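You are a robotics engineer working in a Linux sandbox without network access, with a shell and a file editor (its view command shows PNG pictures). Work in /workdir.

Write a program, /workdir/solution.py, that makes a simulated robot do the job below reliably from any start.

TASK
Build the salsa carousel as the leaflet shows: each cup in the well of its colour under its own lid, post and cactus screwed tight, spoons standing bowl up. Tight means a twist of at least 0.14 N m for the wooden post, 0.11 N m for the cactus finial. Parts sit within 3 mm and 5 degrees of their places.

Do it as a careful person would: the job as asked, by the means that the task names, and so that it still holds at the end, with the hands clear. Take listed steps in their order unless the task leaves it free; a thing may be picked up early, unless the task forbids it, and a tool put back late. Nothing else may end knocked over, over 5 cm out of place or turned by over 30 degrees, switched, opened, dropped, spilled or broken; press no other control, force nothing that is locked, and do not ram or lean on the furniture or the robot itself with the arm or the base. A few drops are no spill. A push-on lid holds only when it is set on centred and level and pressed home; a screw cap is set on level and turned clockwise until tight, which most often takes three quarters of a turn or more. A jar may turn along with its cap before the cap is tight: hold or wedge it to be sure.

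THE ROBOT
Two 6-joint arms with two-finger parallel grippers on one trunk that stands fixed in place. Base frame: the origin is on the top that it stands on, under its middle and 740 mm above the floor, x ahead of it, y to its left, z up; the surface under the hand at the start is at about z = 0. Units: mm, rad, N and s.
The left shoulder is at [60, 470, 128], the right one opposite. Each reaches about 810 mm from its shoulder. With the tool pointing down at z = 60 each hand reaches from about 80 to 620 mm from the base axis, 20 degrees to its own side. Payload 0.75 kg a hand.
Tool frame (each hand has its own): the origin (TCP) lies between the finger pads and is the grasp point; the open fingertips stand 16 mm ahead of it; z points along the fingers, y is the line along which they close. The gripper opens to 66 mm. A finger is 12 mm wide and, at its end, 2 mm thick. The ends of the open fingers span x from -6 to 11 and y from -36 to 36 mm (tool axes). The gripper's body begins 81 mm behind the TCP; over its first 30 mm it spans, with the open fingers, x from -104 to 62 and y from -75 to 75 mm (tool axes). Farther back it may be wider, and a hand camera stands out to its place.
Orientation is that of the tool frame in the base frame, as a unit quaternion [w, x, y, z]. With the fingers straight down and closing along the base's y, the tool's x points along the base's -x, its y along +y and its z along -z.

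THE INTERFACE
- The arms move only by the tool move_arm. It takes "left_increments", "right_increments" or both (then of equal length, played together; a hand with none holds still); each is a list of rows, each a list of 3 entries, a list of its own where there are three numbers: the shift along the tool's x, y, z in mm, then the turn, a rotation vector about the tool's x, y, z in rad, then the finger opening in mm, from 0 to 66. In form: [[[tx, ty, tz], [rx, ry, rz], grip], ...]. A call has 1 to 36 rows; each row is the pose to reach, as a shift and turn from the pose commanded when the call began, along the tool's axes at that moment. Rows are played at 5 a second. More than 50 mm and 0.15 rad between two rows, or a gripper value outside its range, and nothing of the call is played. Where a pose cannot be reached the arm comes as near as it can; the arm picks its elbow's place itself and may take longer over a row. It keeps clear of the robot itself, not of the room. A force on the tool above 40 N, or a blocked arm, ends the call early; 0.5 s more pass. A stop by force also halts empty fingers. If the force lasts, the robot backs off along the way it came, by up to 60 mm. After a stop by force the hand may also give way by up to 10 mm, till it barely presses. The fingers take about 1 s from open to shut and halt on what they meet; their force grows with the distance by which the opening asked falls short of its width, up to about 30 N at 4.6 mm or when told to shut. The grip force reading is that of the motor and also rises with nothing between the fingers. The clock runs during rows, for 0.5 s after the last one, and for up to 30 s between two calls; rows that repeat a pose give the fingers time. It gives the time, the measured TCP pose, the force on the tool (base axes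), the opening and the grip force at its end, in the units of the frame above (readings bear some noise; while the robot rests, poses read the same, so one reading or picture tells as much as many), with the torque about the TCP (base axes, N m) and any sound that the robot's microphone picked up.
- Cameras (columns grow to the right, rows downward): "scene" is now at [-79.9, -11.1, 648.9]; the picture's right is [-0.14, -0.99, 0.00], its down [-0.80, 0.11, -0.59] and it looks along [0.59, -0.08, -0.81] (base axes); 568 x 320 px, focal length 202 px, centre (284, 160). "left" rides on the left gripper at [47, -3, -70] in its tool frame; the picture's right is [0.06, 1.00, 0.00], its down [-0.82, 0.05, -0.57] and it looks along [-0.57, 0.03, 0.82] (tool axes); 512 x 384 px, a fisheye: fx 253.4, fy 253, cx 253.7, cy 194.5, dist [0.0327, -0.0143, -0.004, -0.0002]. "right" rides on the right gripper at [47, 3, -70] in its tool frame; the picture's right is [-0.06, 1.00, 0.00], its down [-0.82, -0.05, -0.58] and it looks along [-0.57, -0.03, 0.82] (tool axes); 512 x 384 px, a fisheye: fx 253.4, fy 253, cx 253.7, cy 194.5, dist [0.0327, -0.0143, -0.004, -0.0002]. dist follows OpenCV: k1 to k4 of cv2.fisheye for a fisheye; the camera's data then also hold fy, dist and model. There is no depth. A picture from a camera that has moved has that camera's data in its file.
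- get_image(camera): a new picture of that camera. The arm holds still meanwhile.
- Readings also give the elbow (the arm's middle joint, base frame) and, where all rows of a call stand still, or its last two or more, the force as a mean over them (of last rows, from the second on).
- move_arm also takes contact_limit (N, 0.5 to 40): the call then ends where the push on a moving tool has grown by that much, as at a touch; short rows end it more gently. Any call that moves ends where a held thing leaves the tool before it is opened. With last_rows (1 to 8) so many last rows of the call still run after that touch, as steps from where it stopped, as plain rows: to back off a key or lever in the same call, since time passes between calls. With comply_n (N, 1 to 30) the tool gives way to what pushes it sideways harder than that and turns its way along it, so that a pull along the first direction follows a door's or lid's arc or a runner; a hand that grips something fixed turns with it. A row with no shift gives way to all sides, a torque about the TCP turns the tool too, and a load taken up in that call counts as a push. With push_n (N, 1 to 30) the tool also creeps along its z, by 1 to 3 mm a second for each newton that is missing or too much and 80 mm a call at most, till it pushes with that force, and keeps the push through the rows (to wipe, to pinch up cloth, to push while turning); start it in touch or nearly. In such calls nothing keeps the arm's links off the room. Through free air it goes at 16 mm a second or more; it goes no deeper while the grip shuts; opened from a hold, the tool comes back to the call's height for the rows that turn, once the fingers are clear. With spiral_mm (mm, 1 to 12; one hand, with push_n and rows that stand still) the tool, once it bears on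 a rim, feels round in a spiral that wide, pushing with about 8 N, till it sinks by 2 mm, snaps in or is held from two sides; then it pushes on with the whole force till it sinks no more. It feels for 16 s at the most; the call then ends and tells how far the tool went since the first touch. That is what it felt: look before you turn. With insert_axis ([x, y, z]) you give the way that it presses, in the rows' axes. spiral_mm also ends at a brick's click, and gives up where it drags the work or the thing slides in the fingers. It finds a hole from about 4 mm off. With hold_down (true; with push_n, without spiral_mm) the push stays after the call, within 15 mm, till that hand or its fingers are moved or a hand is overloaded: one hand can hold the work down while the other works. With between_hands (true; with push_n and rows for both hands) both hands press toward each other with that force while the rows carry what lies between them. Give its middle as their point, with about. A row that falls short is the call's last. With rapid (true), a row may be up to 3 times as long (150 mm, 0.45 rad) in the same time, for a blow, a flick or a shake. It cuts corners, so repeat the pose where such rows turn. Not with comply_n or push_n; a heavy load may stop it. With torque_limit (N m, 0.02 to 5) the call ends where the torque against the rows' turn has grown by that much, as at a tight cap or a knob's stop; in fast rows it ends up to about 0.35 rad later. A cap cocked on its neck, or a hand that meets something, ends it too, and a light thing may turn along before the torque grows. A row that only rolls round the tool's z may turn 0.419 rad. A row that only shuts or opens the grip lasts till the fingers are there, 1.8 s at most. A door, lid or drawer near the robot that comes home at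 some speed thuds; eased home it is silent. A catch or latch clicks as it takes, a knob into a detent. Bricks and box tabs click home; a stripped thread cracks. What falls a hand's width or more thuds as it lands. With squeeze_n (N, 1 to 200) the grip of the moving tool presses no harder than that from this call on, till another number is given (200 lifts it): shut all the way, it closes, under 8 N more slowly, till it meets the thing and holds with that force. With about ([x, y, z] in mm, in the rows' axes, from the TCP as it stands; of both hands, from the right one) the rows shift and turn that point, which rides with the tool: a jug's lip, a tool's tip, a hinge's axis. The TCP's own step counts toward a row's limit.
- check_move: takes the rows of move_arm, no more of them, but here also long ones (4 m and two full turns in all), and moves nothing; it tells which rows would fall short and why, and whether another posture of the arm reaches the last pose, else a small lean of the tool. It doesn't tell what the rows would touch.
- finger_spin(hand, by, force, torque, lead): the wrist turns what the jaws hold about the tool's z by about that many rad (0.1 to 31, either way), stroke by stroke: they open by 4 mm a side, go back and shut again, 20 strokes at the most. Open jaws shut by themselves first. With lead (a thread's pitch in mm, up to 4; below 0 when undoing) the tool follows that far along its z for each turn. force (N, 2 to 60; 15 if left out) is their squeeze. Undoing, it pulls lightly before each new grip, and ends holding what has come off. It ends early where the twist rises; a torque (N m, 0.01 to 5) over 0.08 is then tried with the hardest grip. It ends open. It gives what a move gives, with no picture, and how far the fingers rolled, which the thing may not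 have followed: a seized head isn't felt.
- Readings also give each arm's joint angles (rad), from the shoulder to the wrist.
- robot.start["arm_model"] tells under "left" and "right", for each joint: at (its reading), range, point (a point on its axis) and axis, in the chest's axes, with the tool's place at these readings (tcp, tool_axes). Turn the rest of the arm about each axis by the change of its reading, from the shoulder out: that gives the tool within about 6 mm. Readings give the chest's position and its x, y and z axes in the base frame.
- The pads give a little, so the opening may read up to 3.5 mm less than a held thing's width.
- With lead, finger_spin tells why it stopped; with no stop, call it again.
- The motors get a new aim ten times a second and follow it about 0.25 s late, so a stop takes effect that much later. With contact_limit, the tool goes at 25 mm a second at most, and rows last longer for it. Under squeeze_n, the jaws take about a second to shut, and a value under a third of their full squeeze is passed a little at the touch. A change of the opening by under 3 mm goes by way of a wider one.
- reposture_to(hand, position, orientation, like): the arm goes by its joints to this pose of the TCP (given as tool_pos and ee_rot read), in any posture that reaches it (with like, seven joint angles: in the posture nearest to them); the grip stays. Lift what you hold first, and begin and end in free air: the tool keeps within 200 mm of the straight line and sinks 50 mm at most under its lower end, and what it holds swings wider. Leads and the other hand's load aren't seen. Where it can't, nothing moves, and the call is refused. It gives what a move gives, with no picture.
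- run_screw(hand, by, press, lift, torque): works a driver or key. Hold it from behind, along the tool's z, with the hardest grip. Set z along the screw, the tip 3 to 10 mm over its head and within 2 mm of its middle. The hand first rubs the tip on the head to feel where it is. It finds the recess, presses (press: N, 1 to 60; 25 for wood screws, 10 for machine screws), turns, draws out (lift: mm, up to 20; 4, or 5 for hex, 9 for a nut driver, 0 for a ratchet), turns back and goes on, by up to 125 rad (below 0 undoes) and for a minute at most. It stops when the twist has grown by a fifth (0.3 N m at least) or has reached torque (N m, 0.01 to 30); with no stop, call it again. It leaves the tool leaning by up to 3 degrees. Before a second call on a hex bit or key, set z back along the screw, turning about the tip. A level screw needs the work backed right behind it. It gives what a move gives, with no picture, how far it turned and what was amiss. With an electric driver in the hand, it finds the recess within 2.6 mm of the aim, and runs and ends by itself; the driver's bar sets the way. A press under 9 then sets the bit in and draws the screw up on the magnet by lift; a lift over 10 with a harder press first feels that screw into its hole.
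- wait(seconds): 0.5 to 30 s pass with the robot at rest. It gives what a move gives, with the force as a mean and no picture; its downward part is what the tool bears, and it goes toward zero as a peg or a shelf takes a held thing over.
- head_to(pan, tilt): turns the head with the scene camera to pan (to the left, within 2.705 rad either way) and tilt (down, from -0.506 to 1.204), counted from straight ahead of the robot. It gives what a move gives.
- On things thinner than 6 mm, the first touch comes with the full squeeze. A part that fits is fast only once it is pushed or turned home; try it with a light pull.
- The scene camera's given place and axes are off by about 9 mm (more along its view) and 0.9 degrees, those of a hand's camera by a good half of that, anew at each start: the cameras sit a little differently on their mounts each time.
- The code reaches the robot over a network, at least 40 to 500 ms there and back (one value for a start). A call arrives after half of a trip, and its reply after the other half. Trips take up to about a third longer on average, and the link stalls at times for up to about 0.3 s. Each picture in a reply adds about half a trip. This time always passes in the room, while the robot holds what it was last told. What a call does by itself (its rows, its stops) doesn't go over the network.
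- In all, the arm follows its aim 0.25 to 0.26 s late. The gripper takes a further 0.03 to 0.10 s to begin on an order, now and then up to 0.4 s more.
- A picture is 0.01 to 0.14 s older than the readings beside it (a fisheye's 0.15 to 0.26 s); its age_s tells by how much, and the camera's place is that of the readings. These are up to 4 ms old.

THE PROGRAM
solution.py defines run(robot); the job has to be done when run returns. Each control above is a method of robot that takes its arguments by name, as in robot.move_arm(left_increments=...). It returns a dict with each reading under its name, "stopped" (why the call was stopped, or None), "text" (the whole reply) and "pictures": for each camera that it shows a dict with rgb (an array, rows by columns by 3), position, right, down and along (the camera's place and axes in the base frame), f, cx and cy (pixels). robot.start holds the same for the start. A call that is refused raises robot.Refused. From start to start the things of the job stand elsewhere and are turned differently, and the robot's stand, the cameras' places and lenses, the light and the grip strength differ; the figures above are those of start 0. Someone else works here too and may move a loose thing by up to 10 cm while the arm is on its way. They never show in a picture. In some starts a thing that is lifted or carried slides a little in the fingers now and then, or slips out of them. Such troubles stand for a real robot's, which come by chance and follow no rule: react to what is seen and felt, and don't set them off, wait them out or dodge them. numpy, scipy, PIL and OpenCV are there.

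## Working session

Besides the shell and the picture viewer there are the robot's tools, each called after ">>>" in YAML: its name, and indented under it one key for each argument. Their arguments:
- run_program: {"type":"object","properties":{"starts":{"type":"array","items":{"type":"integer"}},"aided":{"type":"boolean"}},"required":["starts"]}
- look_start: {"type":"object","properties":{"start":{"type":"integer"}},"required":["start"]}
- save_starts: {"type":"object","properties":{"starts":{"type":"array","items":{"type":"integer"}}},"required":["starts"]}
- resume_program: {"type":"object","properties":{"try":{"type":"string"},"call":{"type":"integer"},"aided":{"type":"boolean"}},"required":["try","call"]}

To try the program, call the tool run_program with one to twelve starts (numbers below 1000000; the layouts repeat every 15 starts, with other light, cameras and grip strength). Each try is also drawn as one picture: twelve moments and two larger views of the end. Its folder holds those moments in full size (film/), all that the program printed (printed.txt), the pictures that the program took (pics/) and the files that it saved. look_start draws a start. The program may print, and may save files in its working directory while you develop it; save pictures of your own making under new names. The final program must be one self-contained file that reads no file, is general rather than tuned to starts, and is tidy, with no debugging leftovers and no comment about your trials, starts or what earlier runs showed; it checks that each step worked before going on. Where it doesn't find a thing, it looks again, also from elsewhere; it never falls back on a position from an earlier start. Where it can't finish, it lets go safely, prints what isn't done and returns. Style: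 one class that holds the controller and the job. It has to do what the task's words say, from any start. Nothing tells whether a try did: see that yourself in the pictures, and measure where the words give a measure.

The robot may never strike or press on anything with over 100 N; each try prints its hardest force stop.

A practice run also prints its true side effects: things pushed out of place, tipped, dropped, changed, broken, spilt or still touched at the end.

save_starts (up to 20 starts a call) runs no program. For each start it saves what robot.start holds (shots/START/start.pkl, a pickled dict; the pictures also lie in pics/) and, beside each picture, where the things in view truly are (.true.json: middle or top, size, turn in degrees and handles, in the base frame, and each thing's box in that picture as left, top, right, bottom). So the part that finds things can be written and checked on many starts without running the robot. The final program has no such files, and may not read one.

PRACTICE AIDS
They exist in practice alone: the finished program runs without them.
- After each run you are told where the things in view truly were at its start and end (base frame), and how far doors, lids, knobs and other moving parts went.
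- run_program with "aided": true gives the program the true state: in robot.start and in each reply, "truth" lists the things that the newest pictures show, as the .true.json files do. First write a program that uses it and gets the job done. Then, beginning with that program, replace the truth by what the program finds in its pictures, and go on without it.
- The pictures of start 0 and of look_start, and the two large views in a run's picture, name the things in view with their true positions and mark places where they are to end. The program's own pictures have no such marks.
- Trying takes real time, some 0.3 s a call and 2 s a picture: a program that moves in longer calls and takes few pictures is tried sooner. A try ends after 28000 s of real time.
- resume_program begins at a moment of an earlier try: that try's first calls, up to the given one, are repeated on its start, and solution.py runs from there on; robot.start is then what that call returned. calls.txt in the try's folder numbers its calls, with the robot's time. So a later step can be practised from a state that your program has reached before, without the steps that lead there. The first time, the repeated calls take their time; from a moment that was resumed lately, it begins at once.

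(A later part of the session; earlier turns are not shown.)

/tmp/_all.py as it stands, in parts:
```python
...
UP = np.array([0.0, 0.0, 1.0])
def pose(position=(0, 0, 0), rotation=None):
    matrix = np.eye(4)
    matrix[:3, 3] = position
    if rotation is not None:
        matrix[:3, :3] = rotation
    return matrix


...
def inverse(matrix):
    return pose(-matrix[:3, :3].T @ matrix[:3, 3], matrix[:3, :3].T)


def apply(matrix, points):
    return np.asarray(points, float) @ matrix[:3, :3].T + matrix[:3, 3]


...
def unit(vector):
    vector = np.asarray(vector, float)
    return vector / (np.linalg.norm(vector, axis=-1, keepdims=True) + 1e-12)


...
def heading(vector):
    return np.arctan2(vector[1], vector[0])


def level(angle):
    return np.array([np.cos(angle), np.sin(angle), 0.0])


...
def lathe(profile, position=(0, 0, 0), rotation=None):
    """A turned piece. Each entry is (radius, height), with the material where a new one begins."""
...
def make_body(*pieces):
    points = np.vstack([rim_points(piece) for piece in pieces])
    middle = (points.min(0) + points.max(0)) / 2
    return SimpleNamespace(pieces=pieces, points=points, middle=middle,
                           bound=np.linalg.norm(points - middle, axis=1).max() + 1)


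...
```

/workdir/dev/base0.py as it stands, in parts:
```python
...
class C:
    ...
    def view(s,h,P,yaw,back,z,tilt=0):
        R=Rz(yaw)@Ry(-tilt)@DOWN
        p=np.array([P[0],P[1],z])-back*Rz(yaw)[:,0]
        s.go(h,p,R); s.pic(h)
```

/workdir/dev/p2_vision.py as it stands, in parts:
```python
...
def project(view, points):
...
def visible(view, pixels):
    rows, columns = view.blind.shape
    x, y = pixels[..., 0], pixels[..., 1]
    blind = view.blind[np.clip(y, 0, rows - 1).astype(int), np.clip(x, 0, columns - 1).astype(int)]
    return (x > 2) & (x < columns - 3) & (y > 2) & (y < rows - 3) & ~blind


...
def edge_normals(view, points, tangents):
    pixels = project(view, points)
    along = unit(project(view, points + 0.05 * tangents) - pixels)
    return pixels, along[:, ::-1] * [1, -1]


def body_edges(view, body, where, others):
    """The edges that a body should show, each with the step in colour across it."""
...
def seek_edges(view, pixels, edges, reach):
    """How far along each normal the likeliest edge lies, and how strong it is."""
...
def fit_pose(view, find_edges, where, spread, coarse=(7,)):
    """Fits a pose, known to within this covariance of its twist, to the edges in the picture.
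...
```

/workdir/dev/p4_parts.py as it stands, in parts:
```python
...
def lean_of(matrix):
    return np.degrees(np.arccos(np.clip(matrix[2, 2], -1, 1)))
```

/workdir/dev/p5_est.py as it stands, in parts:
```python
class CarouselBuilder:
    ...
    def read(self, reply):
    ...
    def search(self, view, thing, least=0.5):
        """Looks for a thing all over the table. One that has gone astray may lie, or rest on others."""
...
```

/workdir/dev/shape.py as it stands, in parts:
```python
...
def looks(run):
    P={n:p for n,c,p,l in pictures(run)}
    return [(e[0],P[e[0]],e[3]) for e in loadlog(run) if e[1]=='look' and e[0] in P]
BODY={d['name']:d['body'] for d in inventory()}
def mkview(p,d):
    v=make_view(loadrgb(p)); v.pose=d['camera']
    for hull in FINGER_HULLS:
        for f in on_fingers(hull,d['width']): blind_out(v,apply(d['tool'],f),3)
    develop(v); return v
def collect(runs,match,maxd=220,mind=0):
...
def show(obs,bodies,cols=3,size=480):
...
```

```bash
cd /workdir/dev; cat shape.py; cat > t_rad.py <<'E'
from shape import *
# signed outward offset of the silhouette of a cylinder piece, in mm, by height band
def widths(o, r, zs):
    eye=apply(inverse(o.first),o.view.pose[:3,3]); out=[]
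    for z0,z1 in zs:
        vals=[]
        for side in (-1,1):
            n=level(heading(eye)+side*np.arccos(min(r/np.hypot(*eye[:2]),1)))
            pts=np.array([r*n+z*UP for z in np.linspace(z0,z1,8)]); W=apply(o.first,pts)
            px=project(o.view,W); d=project(o.view,apply(o.first,pts+0.1*n))-px; scale=np.linalg.norm(d,axis=1)*10
            _,nn=edge_normals(o.view,W,np.tile(o.first[:3,2],(8,1))); nn*=np.sign((nn*d).sum(1))[:,None]; scale=(nn*d).sum(1)*10
            ok=visible(o.view,px+5*nn)&visible(o.view,px-5*nn)
            if ok.sum()<5: vals.append(np.nan); continue
            offs=np.arange(-5,5.01,.25); line=(px[ok,None]+offs[None,:,None]*nn[ok,None]).astype(np.float32)
            prof=cv2.remap(o.view.image,line,None,cv2.INTER_CUBIC).mean(0); g=np.linalg.norm(prof[4:]-prof[:-4],axis=1)
            k=g.argmax(); vals.append(offs[2:-2][k]/scale[ok].mean() if g[k]>8 and 0<k<len(g)-1 else np.nan)
        out.append(r+np.mean(vals))
    return np.array(out), np.linalg.norm(eye-[0,0,40])
name=sys.argv[1]
for run in sys.argv[2:]:
    obs=collect([run+'/'],name,200)
    for o in obs:
        if name=='post': w,d=widths(o,11.5,[(2,8),(14,28),(28,44),(44,58),(58,72)])
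        else: w,d=widths(o,7.9,[(14,22),(40,48),(48,58)]); w=np.r_[widths(o,11,[(2,9)])[0],w]
        if np.isfinite(w).sum()>1: print(run,o.n,'z',round(o.first[2,3]),'lean',round(lean_of(o.first)),'d',round(d),w)
E
python3 t_rad.py post 023_start98 023_start118 023_start120 | head -70
```

```text
"""Refines the outline of a body's turned pieces over logged looks."""
from lib import *
def looks(run):
    P={n:p for n,c,p,l in pictures(run)}
    return [(e[0],P[e[0]],e[3]) for e in loadlog(run) if e[1]=='look' and e[0] in P]
BODY={d['name']:d['body'] for d in inventory()}
def mkview(p,d):
    v=make_view(loadrgb(p)); v.pose=d['camera']
    for hull in FINGER_HULLS:
        for f in on_fingers(hull,d['width']): blind_out(v,apply(d['tool'],f),3)
    develop(v); return v
def collect(runs,match,maxd=220,mind=0):
    out=[]
    for run in runs:
        for n,p,d in looks(run):
            v=None
            for name,(w,seen) in d['things'].items():
                dist=np.linalg.norm(apply(w,BODY[name].middle)-d['camera'][:3,3])
                if match in name and seen and mind<dist<maxd:
                    v=v or mkview(p,d); out.append(SimpleNamespace(run=run,n=n,name=name,view=v,pose=w,first=w,held=d['held']==name,dist=dist,others=[(BODY[k],x[0]) for k,x in d['things'].items() if k!=name]))
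    return out
def refine(obs,bodies,free,rounds=6,sig=1.5):
    """free: list of groups; a group is a list of (piece, vertex, axis) that move together."""
    theta=np.zeros(len(free))
    for it in range(rounds):
        H=np.eye(len(free))/sig**2; g=-theta/sig**2; keep=[]; sh=[]
        for o in obs:
            body=bodies(o.name); e=body_edges(o.view,body,o.pose,o.others)
            if len(e.points)<20: continue
            px,J=pixel_jacobian(o.view,apply(o.pose,e.points),o.pose[:3,3]); J=np.einsum('na,nak->nk',e.normals,J)
            reach=4 if it<3 else 2.5
            off,st=seek_edges(o.view,px,e,reach); sc=reach/3
            w=np.clip(st/3-1,0,1)/(1+(off/sc)**2)/4; o.share=np.mean((st>4.5)&(abs(off)<1.2)); sh.append(o.share)
            K=np.zeros((len(px),len(free)))
            for pi,piece in enumerate(body.pieces):
                if piece.outline is None: continue
                loc=apply(inverse(piece.pose),e.points); rz=np.c_[np.hypot(loc[:,0],loc[:,1]),loc[:,2]]; out=unit(loc*[1,1,0]); Rm=(o.pose@piece.pose)[:3,:3]
                dirs=[(J[:,:3]*(out@Rm.T)).sum(1),J[:,:3]@Rm[:,2]]; done=np.zeros(len(px),bool)
                for k,(a,b) in enumerate(zip(piece.outline[:-1],piece.outline[1:])):
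                    t=np.clip((rz-a)@(b-a)/((b-a)@(b-a)),0,1); on=(np.linalg.norm(a+t[:,None]*(b-a)-rz,axis=1)<1e-3)&~done; done|=on
                    for f,grp in enumerate(free):
                        for (p_,v_,ax) in grp:
                            if p_==pi and v_ in(k,k+1): K[on,f]+=(dirs[ax]*(t if v_==k+1 else 1-t))[on]
            pr=np.diag(1/np.array([1.5,1.5,1.0,.03,.03,.03] if o.held else [1.,1.,.6,.008,.008,.03])**2)
            A=J.T@(J*w[:,None])+pr; B=J.T@(K*w[:,None]); a=J.T@(w*off)-pr@twist_between(o.first,o.pose)
            H+=K.T@(K*w[:,None])-B.T@np.linalg.solve(A,B); g+=K.T@(w*off)-B.T@np.linalg.solve(A,a); keep.append((o,A,B,a))
        step=np.linalg.solve(H,g) if it else 0*g; theta+=step
        for o,A,B,a in keep: o.pose=twisted(o.pose,np.linalg.solve(A,a-B@step))
        for body in {id(bodies(o.name)):bodies(o.name) for o in obs}.values():
            for f,grp in enumerate(free):
                for p_,v_,ax in grp: body.pieces[p_].outline[v_,ax]+=step[f]
            for piece in body.pieces:
                if piece.outline is not None: piece.half=abs(piece.outline).max(0)[[0,0,1]]
        print(it,'share',round(np.mean(sh),3),theta)
    print('sigma',np.sqrt(np.linalg.inv(H).diagonal()))
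    for piece in body.pieces:
        if piece.outline is not None: print([(round(float(r),2),round(float(z+piece.pose[2,3]),2)) for r,z in piece.outline])
    print([(o.n,round(o.dist),round(o.share,2),round(np.linalg.norm((o.pose-o.first)[:3,3]),1)) for o in obs if hasattr(o,'share')])
def show(obs,bodies,cols=3,size=480):
    ims=[]
    for o in obs:
        body=bodies(o.name); e=body_edges(o.view,body,o.pose,o.others); px=project(o.view,apply(o.pose,e.points)); al=project(o.view,apply(o.pose,body.points))
        c=(al.min(0)+al.max(0))/2; z=size/(np.ptp(al,axis=0).max()*1.2); M=np.array([[z,0,size/2-z*c[0]],[0,z,size/2-z*c[1]]])
        im=cv2.warpAffine(np.clip(o.view.rgb,0,255).astype(np.uint8),M,(size,size),flags=cv2.INTER_CUBIC)
        for u in px: cv2.circle(im,tuple(((M@np.r_[u,1])*16).astype(int).tolist()),14,(255,0,255),-1,cv2.LINE_AA,4)
        ims.append(im)
    sheet(ims,cols,labels=[f'{o.run}:{o.n}' for o in obs])
023_start98 284 z 0 lean 0 d 177 [11.8  11.59 11.59 11.74 11.8 ]
023_start98 286 z 0 lean 0 d 143 [11.58 11.58 11.57 11.63 11.74]
023_start98 289 z 0 lean 0 d 120 [  nan 11.57 11.68 11.72 11.79]
023_start98 292 z 31 lean 1 d 118 [11.71 11.56 11.62   nan   nan]
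023_start98 294 z 101 lean 1 d 118 [11.79 11.89 11.97   nan   nan]
023_start98 296 z 91 lean 0 d 118 [11.86 11.82 11.91   nan   nan]
023_start98 305 z 74 lean 1 d 174 [11.89 12.05 11.84 11.82 11.79]
023_start98 310 z 72 lean 0 d 93 [13.51   nan   nan 12.02 12.04]
023_start98 312 z 72 lean 0 d 97 [13.12   nan 12.04   nan 11.65]
023_start98 320 z 72 lean 0 d 98 [12.13 12.23 12.19 12.15 12.07]
023_start98 330 z 71 lean 0 d 96 [12.06 12.16 12.13 12.05 11.94]
023_start98 339 z 71 lean 0 d 96 [11.99 12.05 12.13 12.05 11.91]
023_start98 348 z 70 lean 0 d 98 [12.13 12.06 12.09 12.02 11.92]
023_start98 358 z 70 lean 0 d 93 [12.04 12.09 12.06 12.03 11.89]
023_start98 367 z 69 lean 0 d 94 [12.05 12.09 12.02 12.   11.86]
023_start98 376 z 69 lean 0 d 94 [12.05 12.09 12.12 12.   11.93]
023_start98 385 z 68 lean 0 d 96 [12.05 12.1  12.13 12.05 11.91]
023_start98 399 z 68 lean 0 d 95 [11.87 12.04 12.08 11.96 11.83]
023_start98 415 z 68 lean 0 d 192 [11.92 12.09 12.05 11.93 12.14]
023_start98 427 z 68 lean 0 d 154 [12.93 13.3    nan 10.89 10.82]
023_start98 429 z 68 lean 0 d 149 [13.96 12.15   nan   nan   nan]
023_start98 439 z 68 lean 0 d 152 [12.03 12.16 12.03 11.98 12.06]
023_start98 449 z 68 lean 0 d 148 [12.02 12.14 12.01 11.9  12.05]
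023_start98 458 z 68 lean 0 d 149 [11.94 12.06 12.02 11.97 11.99]
023_start98 467 z 68 lean 0 d 149 [11.94 12.14 11.94 11.9  11.99]
023_start98 476 z 68 lean 0 d 148 [12.02 12.14 12.01 11.97 11.99]
023_start98 487 z 68 lean 0 d 148 [11.94 12.14 11.94 11.9  11.99]
023_start98 496 z 68 lean 0 d 147 [11.85 12.14 11.94 11.9  11.92]
023_start98 506 z 69 lean 0 d 145 [11.84 12.05 12.   11.89 11.98]
023_start98 516 z 69 lean 0 d 146 [11.85 12.13 11.94 11.9  11.92]
023_start98 527 z 69 lean 0 d 145 [12.02 12.13 12.   11.89 11.92]
023_start98 537 z 69 lean 0 d 144 [11.93 12.05 11.93 11.89 11.91]
023_start98 546 z 69 lean 0 d 145 [11.84 12.13 11.93 11.89 11.85]
023_start98 555 z 69 lean 0 d 145 [11.84 12.13 11.93 11.89 11.91]
023_start98 611 z 68 lean 0 d 168 [11.77 12.01   nan   nan   nan]
023_start98 613 z 68 lean 0 d 160 [11.75   nan 11.26   nan   nan]
023_start98 648 z 68 lean 0 d 188 [12.06 12.05 10.96 10.96   nan]
023_start98 652 z 68 lean 0 d 176 [11.93 10.66 10.5  10.83 10.92]
023_start118 31 z 0 lean 0 d 183 [ 9.87 11.6  11.68 11.75 11.74]
023_start118 33 z 0 lean 0 d 162 [11.15 11.75 11.81 11.79 11.78]
023_start118 36 z 0 lean 0 d 151 [11.18 11.72 11.78 11.7    nan]
023_start118 39 z 0 lean 0 d 163 [11.15 11.67 11.73 11.8  11.78]
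023_start118 292 z 0 lean 0 d 171 [11.6  11.68 11.58 11.65 11.64]
023_start118 294 z 0 lean 0 d 140 [11.25 11.8  11.5  11.69 11.56]
023_start118 296 z 0 lean 0 d 117 [11.5  11.57 11.56 11.6  11.64]
023_start118 299 z 30 lean 0 d 115 [11.43 11.5  11.61   nan   nan]
023_start118 301 z 102 lean 2 d 114 [11.78 11.88 11.73   nan   nan]
023_start118 303 z 89 lean 0 d 114 [11.57 11.75 11.61   nan   nan]
023_start118 310 z 75 lean 1 d 167 [12.08 12.12 11.99 11.95 11.84]
023_start118 314 z 73 lean 0 d 99 [11.75 11.95 11.84 11.84 11.75]
023_start118 316 z 73 lean 0 d 100 [11.88 12.07 12.06 11.9  11.81]
023_start118 372 z 69 lean 0 d 100 [12.52   nan   nan   nan 11.93]
023_start118 392 z 67 lean 0 d 99 [12.58   nan   nan   nan 11.92]
023_start118 405 z 67 lean 0 d 99 [11.94 12.12 12.1  12.11 11.92]
023_start118 426 z 67 lean 0 d 201 [13.94 13.45 13.02 12.38 12.  ]
023_start118 438 z 67 lean 0 d 159 [12.72 12.36   nan   nan   nan]
023_start118 448 z 67 lean 0 d 188 [11.18   nan   nan   nan 11.25]
023_start118 452 z 67 lean 0 d 158 [  nan   nan 12.12 12.27   nan]
023_start118 454 z 67 lean 0 d 154 [  nan   nan 12.26 12.26 12.32]
023_start118 491 z 67 lean 0 d 155 [14.04   nan   nan   nan 10.86]
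023_start118 509 z 67 lean 0 d 155 [13.85   nan   nan   nan 10.86]
023_start118 527 z 67 lean 0 d 154 [13.84   nan   nan   nan 10.8 ]
023_start118 545 z 67 lean 0 d 153 [13.93   nan   nan   nan 10.93]
023_start118 677 z 67 lean 0 d 182 [12.27 12.06   nan   nan   nan]
023_start120 289 z 0 lean 0 d 178 [12.11 11.88 11.85 11.98 11.8 ]
023_start120 291 z 0 lean 0 d 142 [12.01 11.73 11.85 11.88 11.67]
023_start120 293 z 0 lean 0 d 122 [11.8  11.7  11.8  11.83 11.79]
023_start120 296 z 30 lean 1 d 120 [11.65 11.7  11.5    nan   nan]
023_start120 298 z 101 lean 1 d 120 [11.72 11.9  11.86   nan   nan]
023_start120 300 z 89 lean 0 d 119 [11.79 11.76 11.74   nan   nan]
```

```bash
cd /workdir/dev; python3 t_rad.py cactus 023_start102 023_start135 023_start103 | head -90
```

```text
023_start102 390 z 0 lean 0 d 152 [10.32  7.74  7.76  7.69]
023_start102 392 z 0 lean 0 d 121 [10.58  7.7   7.9   7.9 ]
023_start102 399 z 0 lean 0 d 155 [10.57  8.89  7.68  7.97]
023_start102 401 z 0 lean 0 d 153 [10.57  9.04  7.46  8.11]
023_start102 403 z 0 lean 0 d 119 [10.52  7.77  7.61  7.57]
023_start102 405 z 0 lean 0 d 98 [10.59  7.9   7.85  7.86]
023_start102 408 z 29 lean 1 d 98 [10.77  7.74   nan   nan]
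023_start102 410 z 167 lean 1 d 97 [10.88  8.23   nan   nan]
023_start102 412 z 164 lean 0 d 97 [10.94  8.17   nan   nan]
023_start102 419 z 162 lean 0 d 97 [10.88  8.12   nan   nan]
023_start102 426 z 146 lean 0 d 152 [9.63 8.22 7.54 7.97]
023_start102 429 z 146 lean 0 d 90 [10.65  7.84  7.97  8.  ]
023_start102 431 z 146 lean 0 d 77 [11.1   8.18   nan  7.96]
023_start102 434 z 146 lean 0 d 79 [10.74   nan  7.9   7.93]
023_start102 442 z 146 lean 0 d 78 [11.63   nan  7.79  7.7 ]
023_start102 451 z 146 lean 0 d 77 [ nan  nan 7.72 7.74]
023_start102 460 z 145 lean 0 d 77 [ nan  nan 7.76 7.7 ]
023_start102 469 z 145 lean 0 d 78 [ nan  nan 7.68 7.7 ]
023_start102 478 z 145 lean 0 d 77 [ nan  nan 7.72 7.67]
023_start102 487 z 144 lean 0 d 77 [11.52   nan  7.68  7.67]
023_start102 496 z 144 lean 0 d 77 [11.42   nan  7.65  7.64]
023_start102 505 z 143 lean 0 d 77 [ nan  nan 7.72 7.67]
023_start102 514 z 143 lean 0 d 77 [ nan  nan 7.68 7.67]
023_start102 523 z 142 lean 0 d 78 [11.37   nan  7.65  7.64]
023_start102 532 z 142 lean 0 d 77 [ nan  nan 7.61 7.6 ]
023_start102 541 z 141 lean 0 d 77 [ nan  nan 7.61 7.61]
023_start102 565 z 141 lean 0 d 79 [ nan  nan 8.46 8.  ]
023_start102 677 z 140 lean 0 d 175 [11.37   nan  9.18  9.26]
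023_start102 679 z 140 lean 0 d 168 [11.44  7.65   nan   nan]
023_start102 686 z 140 lean 0 d 180 [11.65  6.95  7.9   7.97]
023_start102 692 z 140 lean 0 d 167 [ nan 7.05 7.83 7.97]
023_start135 27 z 11 lean 94 d 201 [10.83  8.72  8.2   7.59]
023_start135 29 z 11 lean 94 d 175 [10.78  9.21  7.99  7.45]
023_start135 34 z 11 lean 94 d 162 [10.81   nan   nan  7.65]
023_start135 37 z 11 lean 94 d 162 [10.87 10.04   nan  7.08]
023_start135 40 z 11 lean 94 d 179 [10.85  9.33  8.17  7.53]
023_start135 116 z 11 lean 94 d 181 [ nan  nan 7.82 7.98]
023_start135 283 z 11 lean 94 d 192 [10.41  7.9   8.18  8.18]
023_start135 285 z 11 lean 94 d 173 [10.55  7.82  8.07  8.15]
023_start135 288 z 11 lean 94 d 197 [10.39  7.81  8.18  8.09]
023_start135 393 z 11 lean 94 d 141 [10.54  8.12  7.97  8.09]
023_start135 395 z 11 lean 94 d 105 [10.58  8.07  8.14  8.13]
023_start135 397 z 11 lean 94 d 81 [10.8   7.9   8.13  8.08]
023_start135 400 z 42 lean 93 d 79 [ nan  nan 7.97 7.9 ]
023_start135 402 z 168 lean 1 d 80 [ nan  nan 8.05 8.42]
023_start135 404 z 161 lean 1 d 80 [ nan  nan 7.94 7.97]
023_start135 411 z 169 lean 1 d 80 [ nan  nan 7.97 7.93]
023_start135 413 z 161 lean 1 d 80 [ nan  nan 8.01 7.97]
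023_start135 419 z 172 lean 0 d 80 [ nan  nan 8.01 7.97]
023_start135 421 z 159 lean 0 d 80 [ nan  nan 8.01 7.97]
023_start135 427 z 171 lean 2 d 80 [ nan  nan 7.94 7.9 ]
023_start135 429 z 162 lean 1 d 80 [ nan  nan 7.97 7.93]
023_start135 434 z 172 lean 1 d 80 [ nan  nan 7.97 7.97]
023_start135 436 z 161 lean 1 d 80 [ nan  nan 7.94 7.9 ]
023_start135 443 z 145 lean 1 d 139 [10.85  7.76  7.84  7.84]
023_start135 447 z 146 lean 0 d 86 [10.55  7.64  8.02  8.04]
023_start135 450 z 146 lean 0 d 89 [10.77  8.06  7.82  7.86]
023_start135 458 z 146 lean 0 d 89 [11.    8.59  7.82  7.82]
023_start135 468 z 146 lean 0 d 85 [10.89  8.05  7.78  7.75]
023_start135 477 z 146 lean 0 d 85 [10.78   nan  7.78  7.75]
023_start135 486 z 145 lean 0 d 86 [10.89   nan  7.74  7.75]
023_start135 495 z 145 lean 0 d 86 [10.83   nan  7.74  7.72]
023_start135 504 z 145 lean 0 d 86 [10.83   nan  7.74  7.72]
023_start135 513 z 144 lean 0 d 85 [10.83  8.1   7.7   7.72]
023_start135 523 z 144 lean 0 d 87 [10.77  8.21  7.74  7.75]
023_start135 532 z 143 lean 0 d 87 [10.77  8.    7.73  7.71]
023_start135 541 z 143 lean 0 d 88 [ nan  nan 7.69 7.67]
023_start135 550 z 142 lean 0 d 87 [10.66   nan  7.74  7.67]
023_start135 559 z 142 lean 0 d 88 [10.83   nan  7.69  7.67]
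023_start135 578 z 141 lean 0 d 88 [ nan  nan 7.77 7.79]
023_start135 654 z 140 lean 0 d 196 [ nan 7.   7.36 7.26]
023_start135 664 z 140 lean 0 d 197 [ nan 7.44 7.81 7.26]
023_start135 696 z 140 lean 0 d 156 [8.23 8.42  nan 8.11]
023_start135 698 z 140 lean 0 d 173 [10.09   nan  8.12  7.69]
023_start135 703 z 140 lean 0 d 166 [ nan  nan 7.98 8.34]
023_start135 706 z 140 lean 0 d 175 [10.27   nan  8.2   8.54]
023_start135 716 z 140 lean 0 d 146 [11.24   nan  8.1    nan]
023_start135 719 z 140 lean 0 d 150 [ nan  nan 7.77 8.49]
023_start135 722 z 140 lean 0 d 167 [ nan  nan 7.97 7.97]
023_start103 86 z 12 lean 94 d 143 [10.34   nan  8.1    nan]
023_start103 88 z 12 lean 94 d 110 [10.6    nan  8.1   7.69]
023_start103 92 z 12 lean 94 d 89 [10.72   nan  8.1   8.07]
023_start103 95 z 12 lean 94 d 115 [10.43   nan  8.11  7.68]
023_start103 407 z 12 lean 94 d 112 [10.61  8.08   nan   nan]
023_start103 409 z 12 lean 94 d 89 [10.72  8.16   nan  8.12]
023_start103 413 z 11 lean 94 d 63 [10.82  8.1    nan  8.03]
023_start103 416 z 44 lean 91 d 61 [ nan  nan 7.93 7.92]
023_start103 418 z 173 lean 1 d 61 [ nan  nan 7.9  7.92]
023_start103 420 z 161 lean 0 d 61 [ nan  nan 7.9  7.92]
023_start103 425 z 172 lean 0 d 61 [nan nan 7.9 7.9]
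```

```bash
cd /workdir/dev; cat > t_post2.py <<'E'
from shape import *
def post(r=12,L=76,S=86,f1=9.5,f2=12,rs=3):
    return make_body(lathe([(4, 8, "hole"), (4, 0, "brass"), (r, 0, "bronze"), (r, f1, "bronze"), (r, f2, "beech"),(r, L), (rs, L)]), lathe([(rs, L, "steel"), (rs, S), (0, S)]))
obs=[]
for run,ns in (('023_start98',(289,399,415,439)),('023_start118',(296,405)),('023_start105',(416,440)),('023_start135',(402,443)),('023_start103',(418,)),('023_start120',(293,))):
    P={n:d for n,p,d in looks(run+'/')}
    for o in collect([run+'/'],'post',200):
        if o.n in ns:
            if o.first[2,3]>30: o.pose=o.first=P[o.n]['things']['turntable'][0]@pose(42*UP)
            obs.append(o)
B=post()
show(obs,lambda n:B,cols=4,size=520)
E
python3 t_post2.py
```

```text
(no output)
```

View /tmp/a.png

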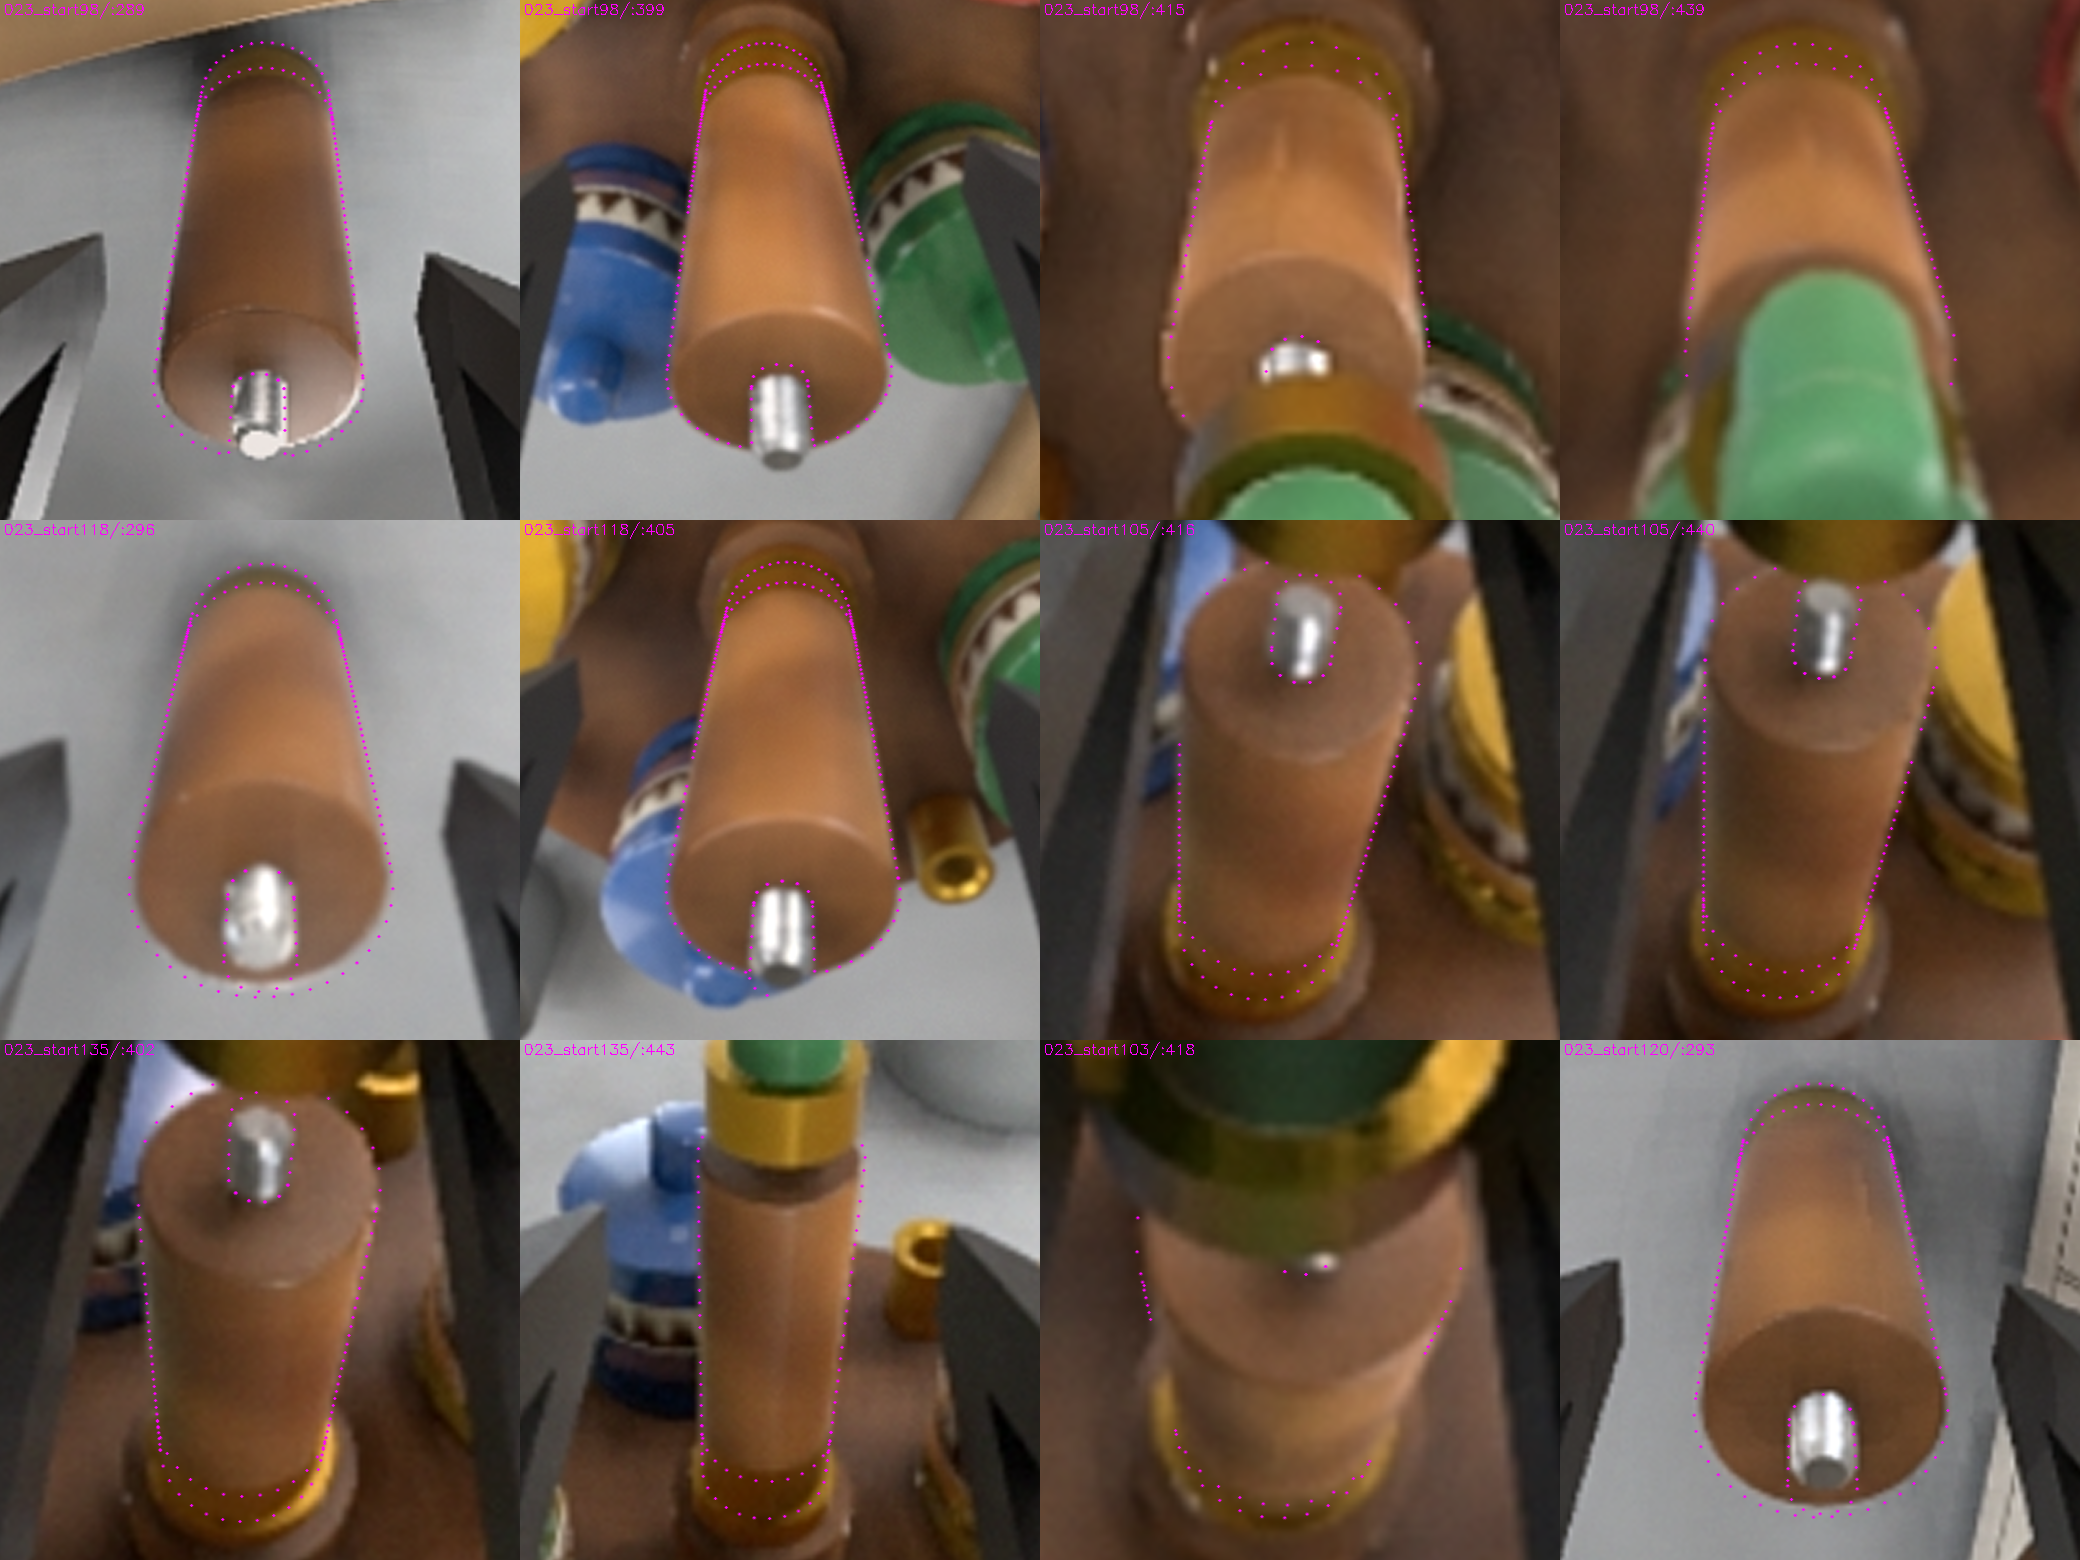

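```bash
cd /workdir/dev; cat > t_post3.py <<'E'
from shape import *
import re
def post(p):
    r,rf,f2,L,S,rs,z0=p
    return make_body(lathe([(4, 8, "hole"), (4, z0, "brass"), (rf, z0, "bronze"), (rf, f2,"beech"), (r, f2+.01, "beech"),(r, L), (rs, L)]), lathe([(rs, L, "steel"), (rs, S-.8),(rs-.8,S), (0, S)]))
obs=[]
for run in sorted(glob.glob('/workdir/runs/023_*')):
    run=run.split('/')[-1]; L=open(f'/workdir/runs/{run}/dev.txt').read()
    m=re.search(r'\[(\d+)\] PLAN cactus',L)
    if not m: continue
    n0=int(m[1]); n1=int(re.search(r'\[(\d+)\] LOWERED cactus',L)[1])
    for n,p,d in looks(run+'/'):
        if n0-3<=n<=n1 and d['things']['post'][1]:
            w=d['things']['turntable'][0]@pose(42*UP); dist=np.linalg.norm(apply(w,40*UP)-d['camera'][:3,3])
            if dist<170: obs.append(SimpleNamespace(run=run,n=n,name='post',view=mkview(p,d),pose=w,first=w,dist=dist,others=[(BODY[k],x[0]) for k,x in d['things'].items() if k!='post']))
print([(o.run[-3:],o.n,round(o.dist)) for o in obs])
def score(o,body):
    s=.3 if o.dist<105 else 1.
    f=fit_pose(o.view,lambda at: body_edges(o.view,body,at,o.others),o.first,np.diag([s,s,s,.003,.003,.03])**2)
    e=body_edges(o.view,body,f.pose,o.others); off,st=seek_edges(o.view,project(o.view,apply(f.pose,e.points)),e,2.5)
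    return np.mean(np.clip(st/3-1,0,1)*np.exp(-.5*(off/.8)**2)),f.pose
p=np.array([12,12,13,76,86,3,0.]); D=[.15,.15,1,.7,1,.15,1]
def total(p):
    B=post(p); r=[score(o,B) for o in obs]; return np.mean([x[0] for x in r]),r
for it in range(3):
    for k in range(len(p)):
        d=np.eye(len(p))[k]*D[k]; s=[total(p+j*d) for j in (-1,0,1)]; v=[x[0] for x in s]; c=v[0]-2*v[1]+v[2]
        p=p+d*(np.clip((v[0]-v[2])/(2*c),-1,1) if c<0 else np.sign(v[2]-v[0]))
    print(it,round(v[1],3),p,flush=True)
for o,x in zip(obs,total(p)[1]):
    o.pose=x[1]; s=unit((o.first-o.view.pose)[:3,3]*[1,1,0]); d=(o.pose-o.first)[:3,3]; print(o.run[-3:],o.n,round(o.dist),round(x[0],2),round(d@s,1),round(d[2],1),end=' | ')
B=post(p); show(obs[:12],lambda n:B,cols=4,size=520)
E
time python3 t_post3.py
```

```text
[('102', 385, 96), ('103', 401, 95), ('103', 418, 162), ('103', 420, 150), ('105', 395, 101), ('105', 409, 156), ('105', 411, 151), ('118', 405, 102), ('118', 438, 162), ('120', 398, 105), ('120', 412, 165), ('120', 414, 155), ('135', 388, 104), ('135', 402, 160), ('135', 404, 154), ('148', 412, 91), ('148', 427, 157), ('148', 429, 145), ('150', 389, 91), ('150', 402, 149), ('163', 401, 105), ('163', 418, 161), ('t98', 399, 98), ('t99', 381, 98)]
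0 0.629 [12.15 11.91 14.   75.3  85.    2.95 -1.  ]
1 0.668 [12.19 11.86 15.   75.26 85.04  2.94 -1.74]
2 0.678 [12.12 11.79 15.04 75.22 85.33  2.92 -2.09]
102 385 96 0.7 0.3 -0.0 | 103 401 95 0.63 0.2 0.2 | 103 418 162 0.66 0.3 -0.3 | 103 420 150 0.74 0.3 0.0 | 105 395 101 0.71 0.5 -0.1 | 105 409 156 0.7 0.8 0.4 | 105 411 151 0.65 0.8 0.5 | 118 405 102 0.7 0.3 0.1 | 118 438 162 0.59 0.5 0.2 | 120 398 105 0.69 0.5 0.0 | 120 412 165 0.59 0.7 0.2 | 120 414 155 0.51 0.9 0.5 | 135 388 104 0.66 0.1 -0.1 | 135 402 160 0.7 0.2 -0.4 | 135 404 154 0.7 0.3 0.6 | 148 412 91 0.76 0.5 0.0 | 148 427 157 0.75 0.1 -0.2 | 148 429 145 0.58 0.4 -0.2 | 150 389 91 0.74 0.3 0.1 | 150 402 149 0.64 0.4 -0.2 | 163 401 105 0.77 0.3 -0.0 | 163 418 161 0.65 0.5 0.1 | t98 399 98 0.69 0.7 0.0 | t99 381 98 0.72 0.4 -0.0 | 
real	0m40.947s
user	0m40.698s
sys	0m0.223s
```

View /tmp/a.png

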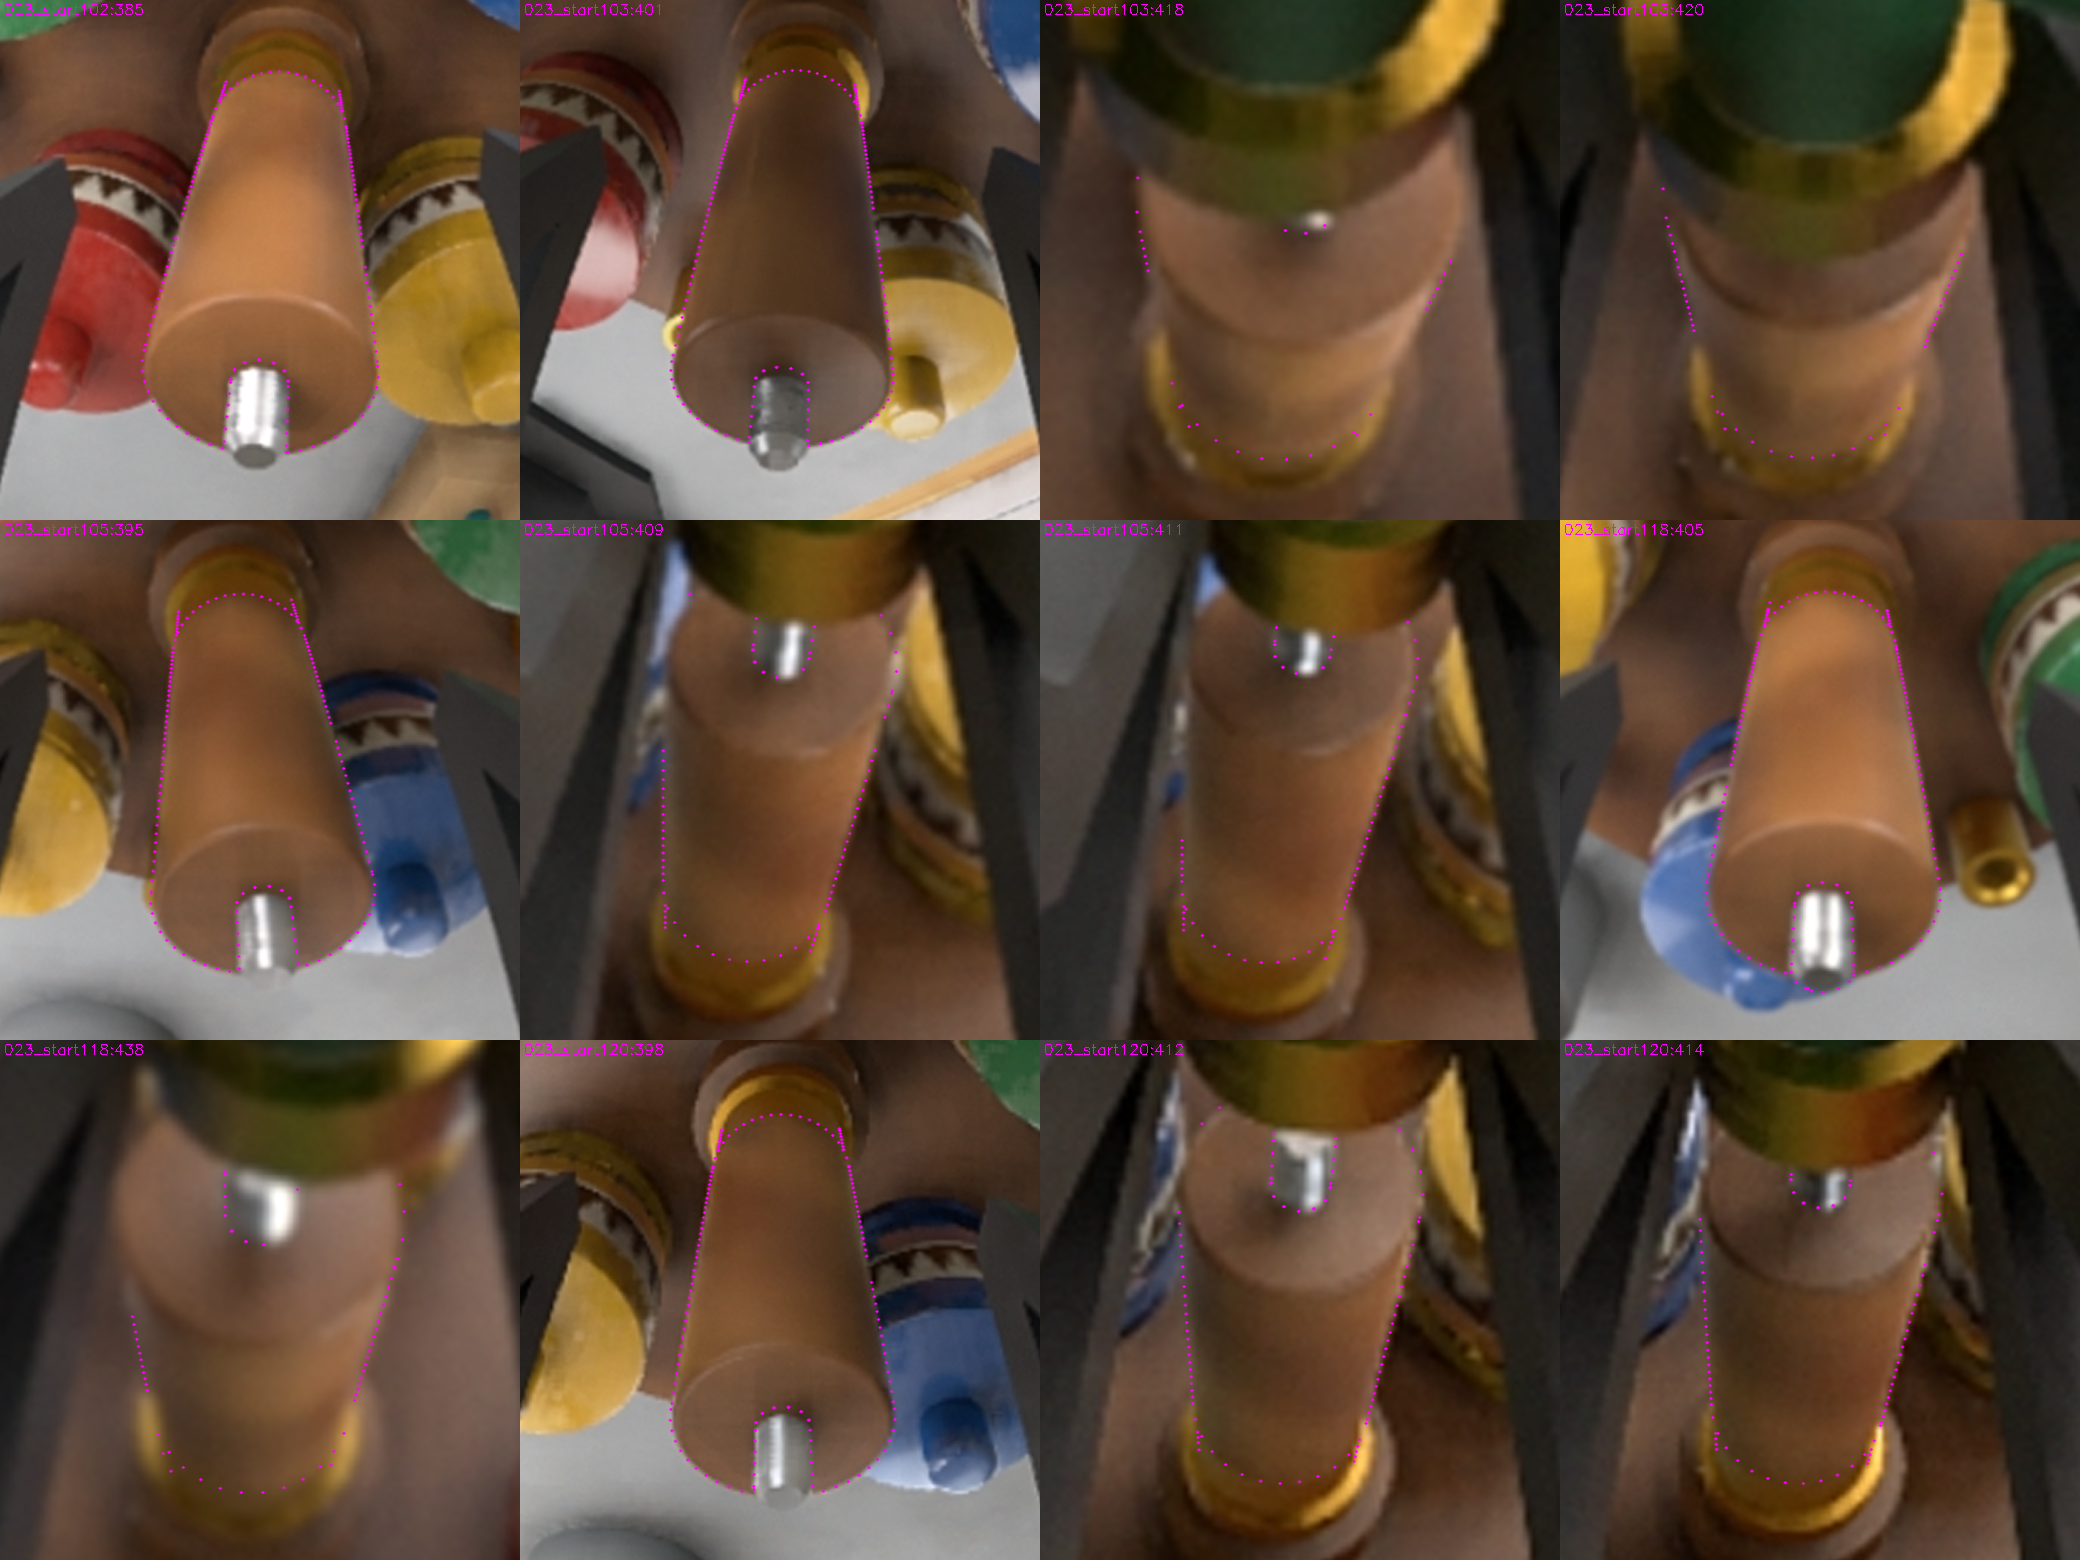

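```bash
cd /workdir/dev; cat > t_post4.py <<'E'
from shape import *
def post(p):
    rf,f2,L,S,rs=p; r=12
    return make_body(lathe([(4, 8, "hole"), (4, 0, "brass"), (rf, 0, "bronze"), (rf, f2,"beech"), (r, f2+.01, "beech"),(r, L), (rs, L)]), lathe([(rs, L, "steel"), (rs, S-.8),(rs-.8,S), (0, S)]))
if sys.argv[1]=='lying':
    obs=[o for o in collect(['023_start133/'],'post',170) if o.n>380 and abs(unit(apply(o.first,40*UP)-o.view.pose[:3,3])@o.first[:3,2])<.75]; obs=obs[::max(1,len(obs)//12)]; rot=.05
else:
    obs=[o for o in collect([r.split('/')[-1]+'/' for r in glob.glob('/workdir/runs/023_*')],'post',200) if o.first[2,3]<1 and lean_of(o.first)<1]; obs.sort(key=lambda o:abs(unit(apply(o.first,40*UP)-o.view.pose[:3,3])[2])+o.dist/500); obs=obs[:24]; rot=.004
print([(o.run[-4:],o.n,round(o.dist)) for o in obs])
def score(o,body):
    f=fit_pose(o.view,lambda at: body_edges(o.view,body,at,o.others),o.pose,np.diag([1.5,1.5,1.5,rot,rot,rot])**2)
    e=body_edges(o.view,body,f.pose,o.others); off,st=seek_edges(o.view,project(o.view,apply(f.pose,e.points)),e,2.5)
    return np.mean(np.clip(st/3-1,0,1)*np.exp(-.5*(off/.8)**2)),f.pose
p=np.array([12,14,75,85,3.]); D=[.15,1,.7,1,.15]
def total(p):
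    B=post(p); r=[score(o,B) for o in obs]; return np.mean([x[0] for x in r]),r
for it in range(3):
    for o,x in zip(obs,total(p)[1]): o.pose=x[1] if rot>.01 else pose(x[1][:3,3])
    for k in range(len(p)):
        d=np.eye(len(p))[k]*D[k]; s=[total(p+j*d) for j in (-1,0,1)]; v=[x[0] for x in s]; c=v[0]-2*v[1]+v[2]
        p=p+d*(np.clip((v[0]-v[2])/(2*c),-1,1) if c<0 else np.sign(v[2]-v[0]))
    print(it,round(v[1],3),p,flush=True)
print([round((o.pose-o.first)[2,3],1) for o in obs])
B=post(p); show(obs[:8],lambda n:B,cols=4,size=480)
E
python3 t_post4.py standing; python3 t_post4.py lying
```

```text
Still running in the background as job /tmp/bash_jobs.1000/95de9f4d4bfb (pid 3068).
```

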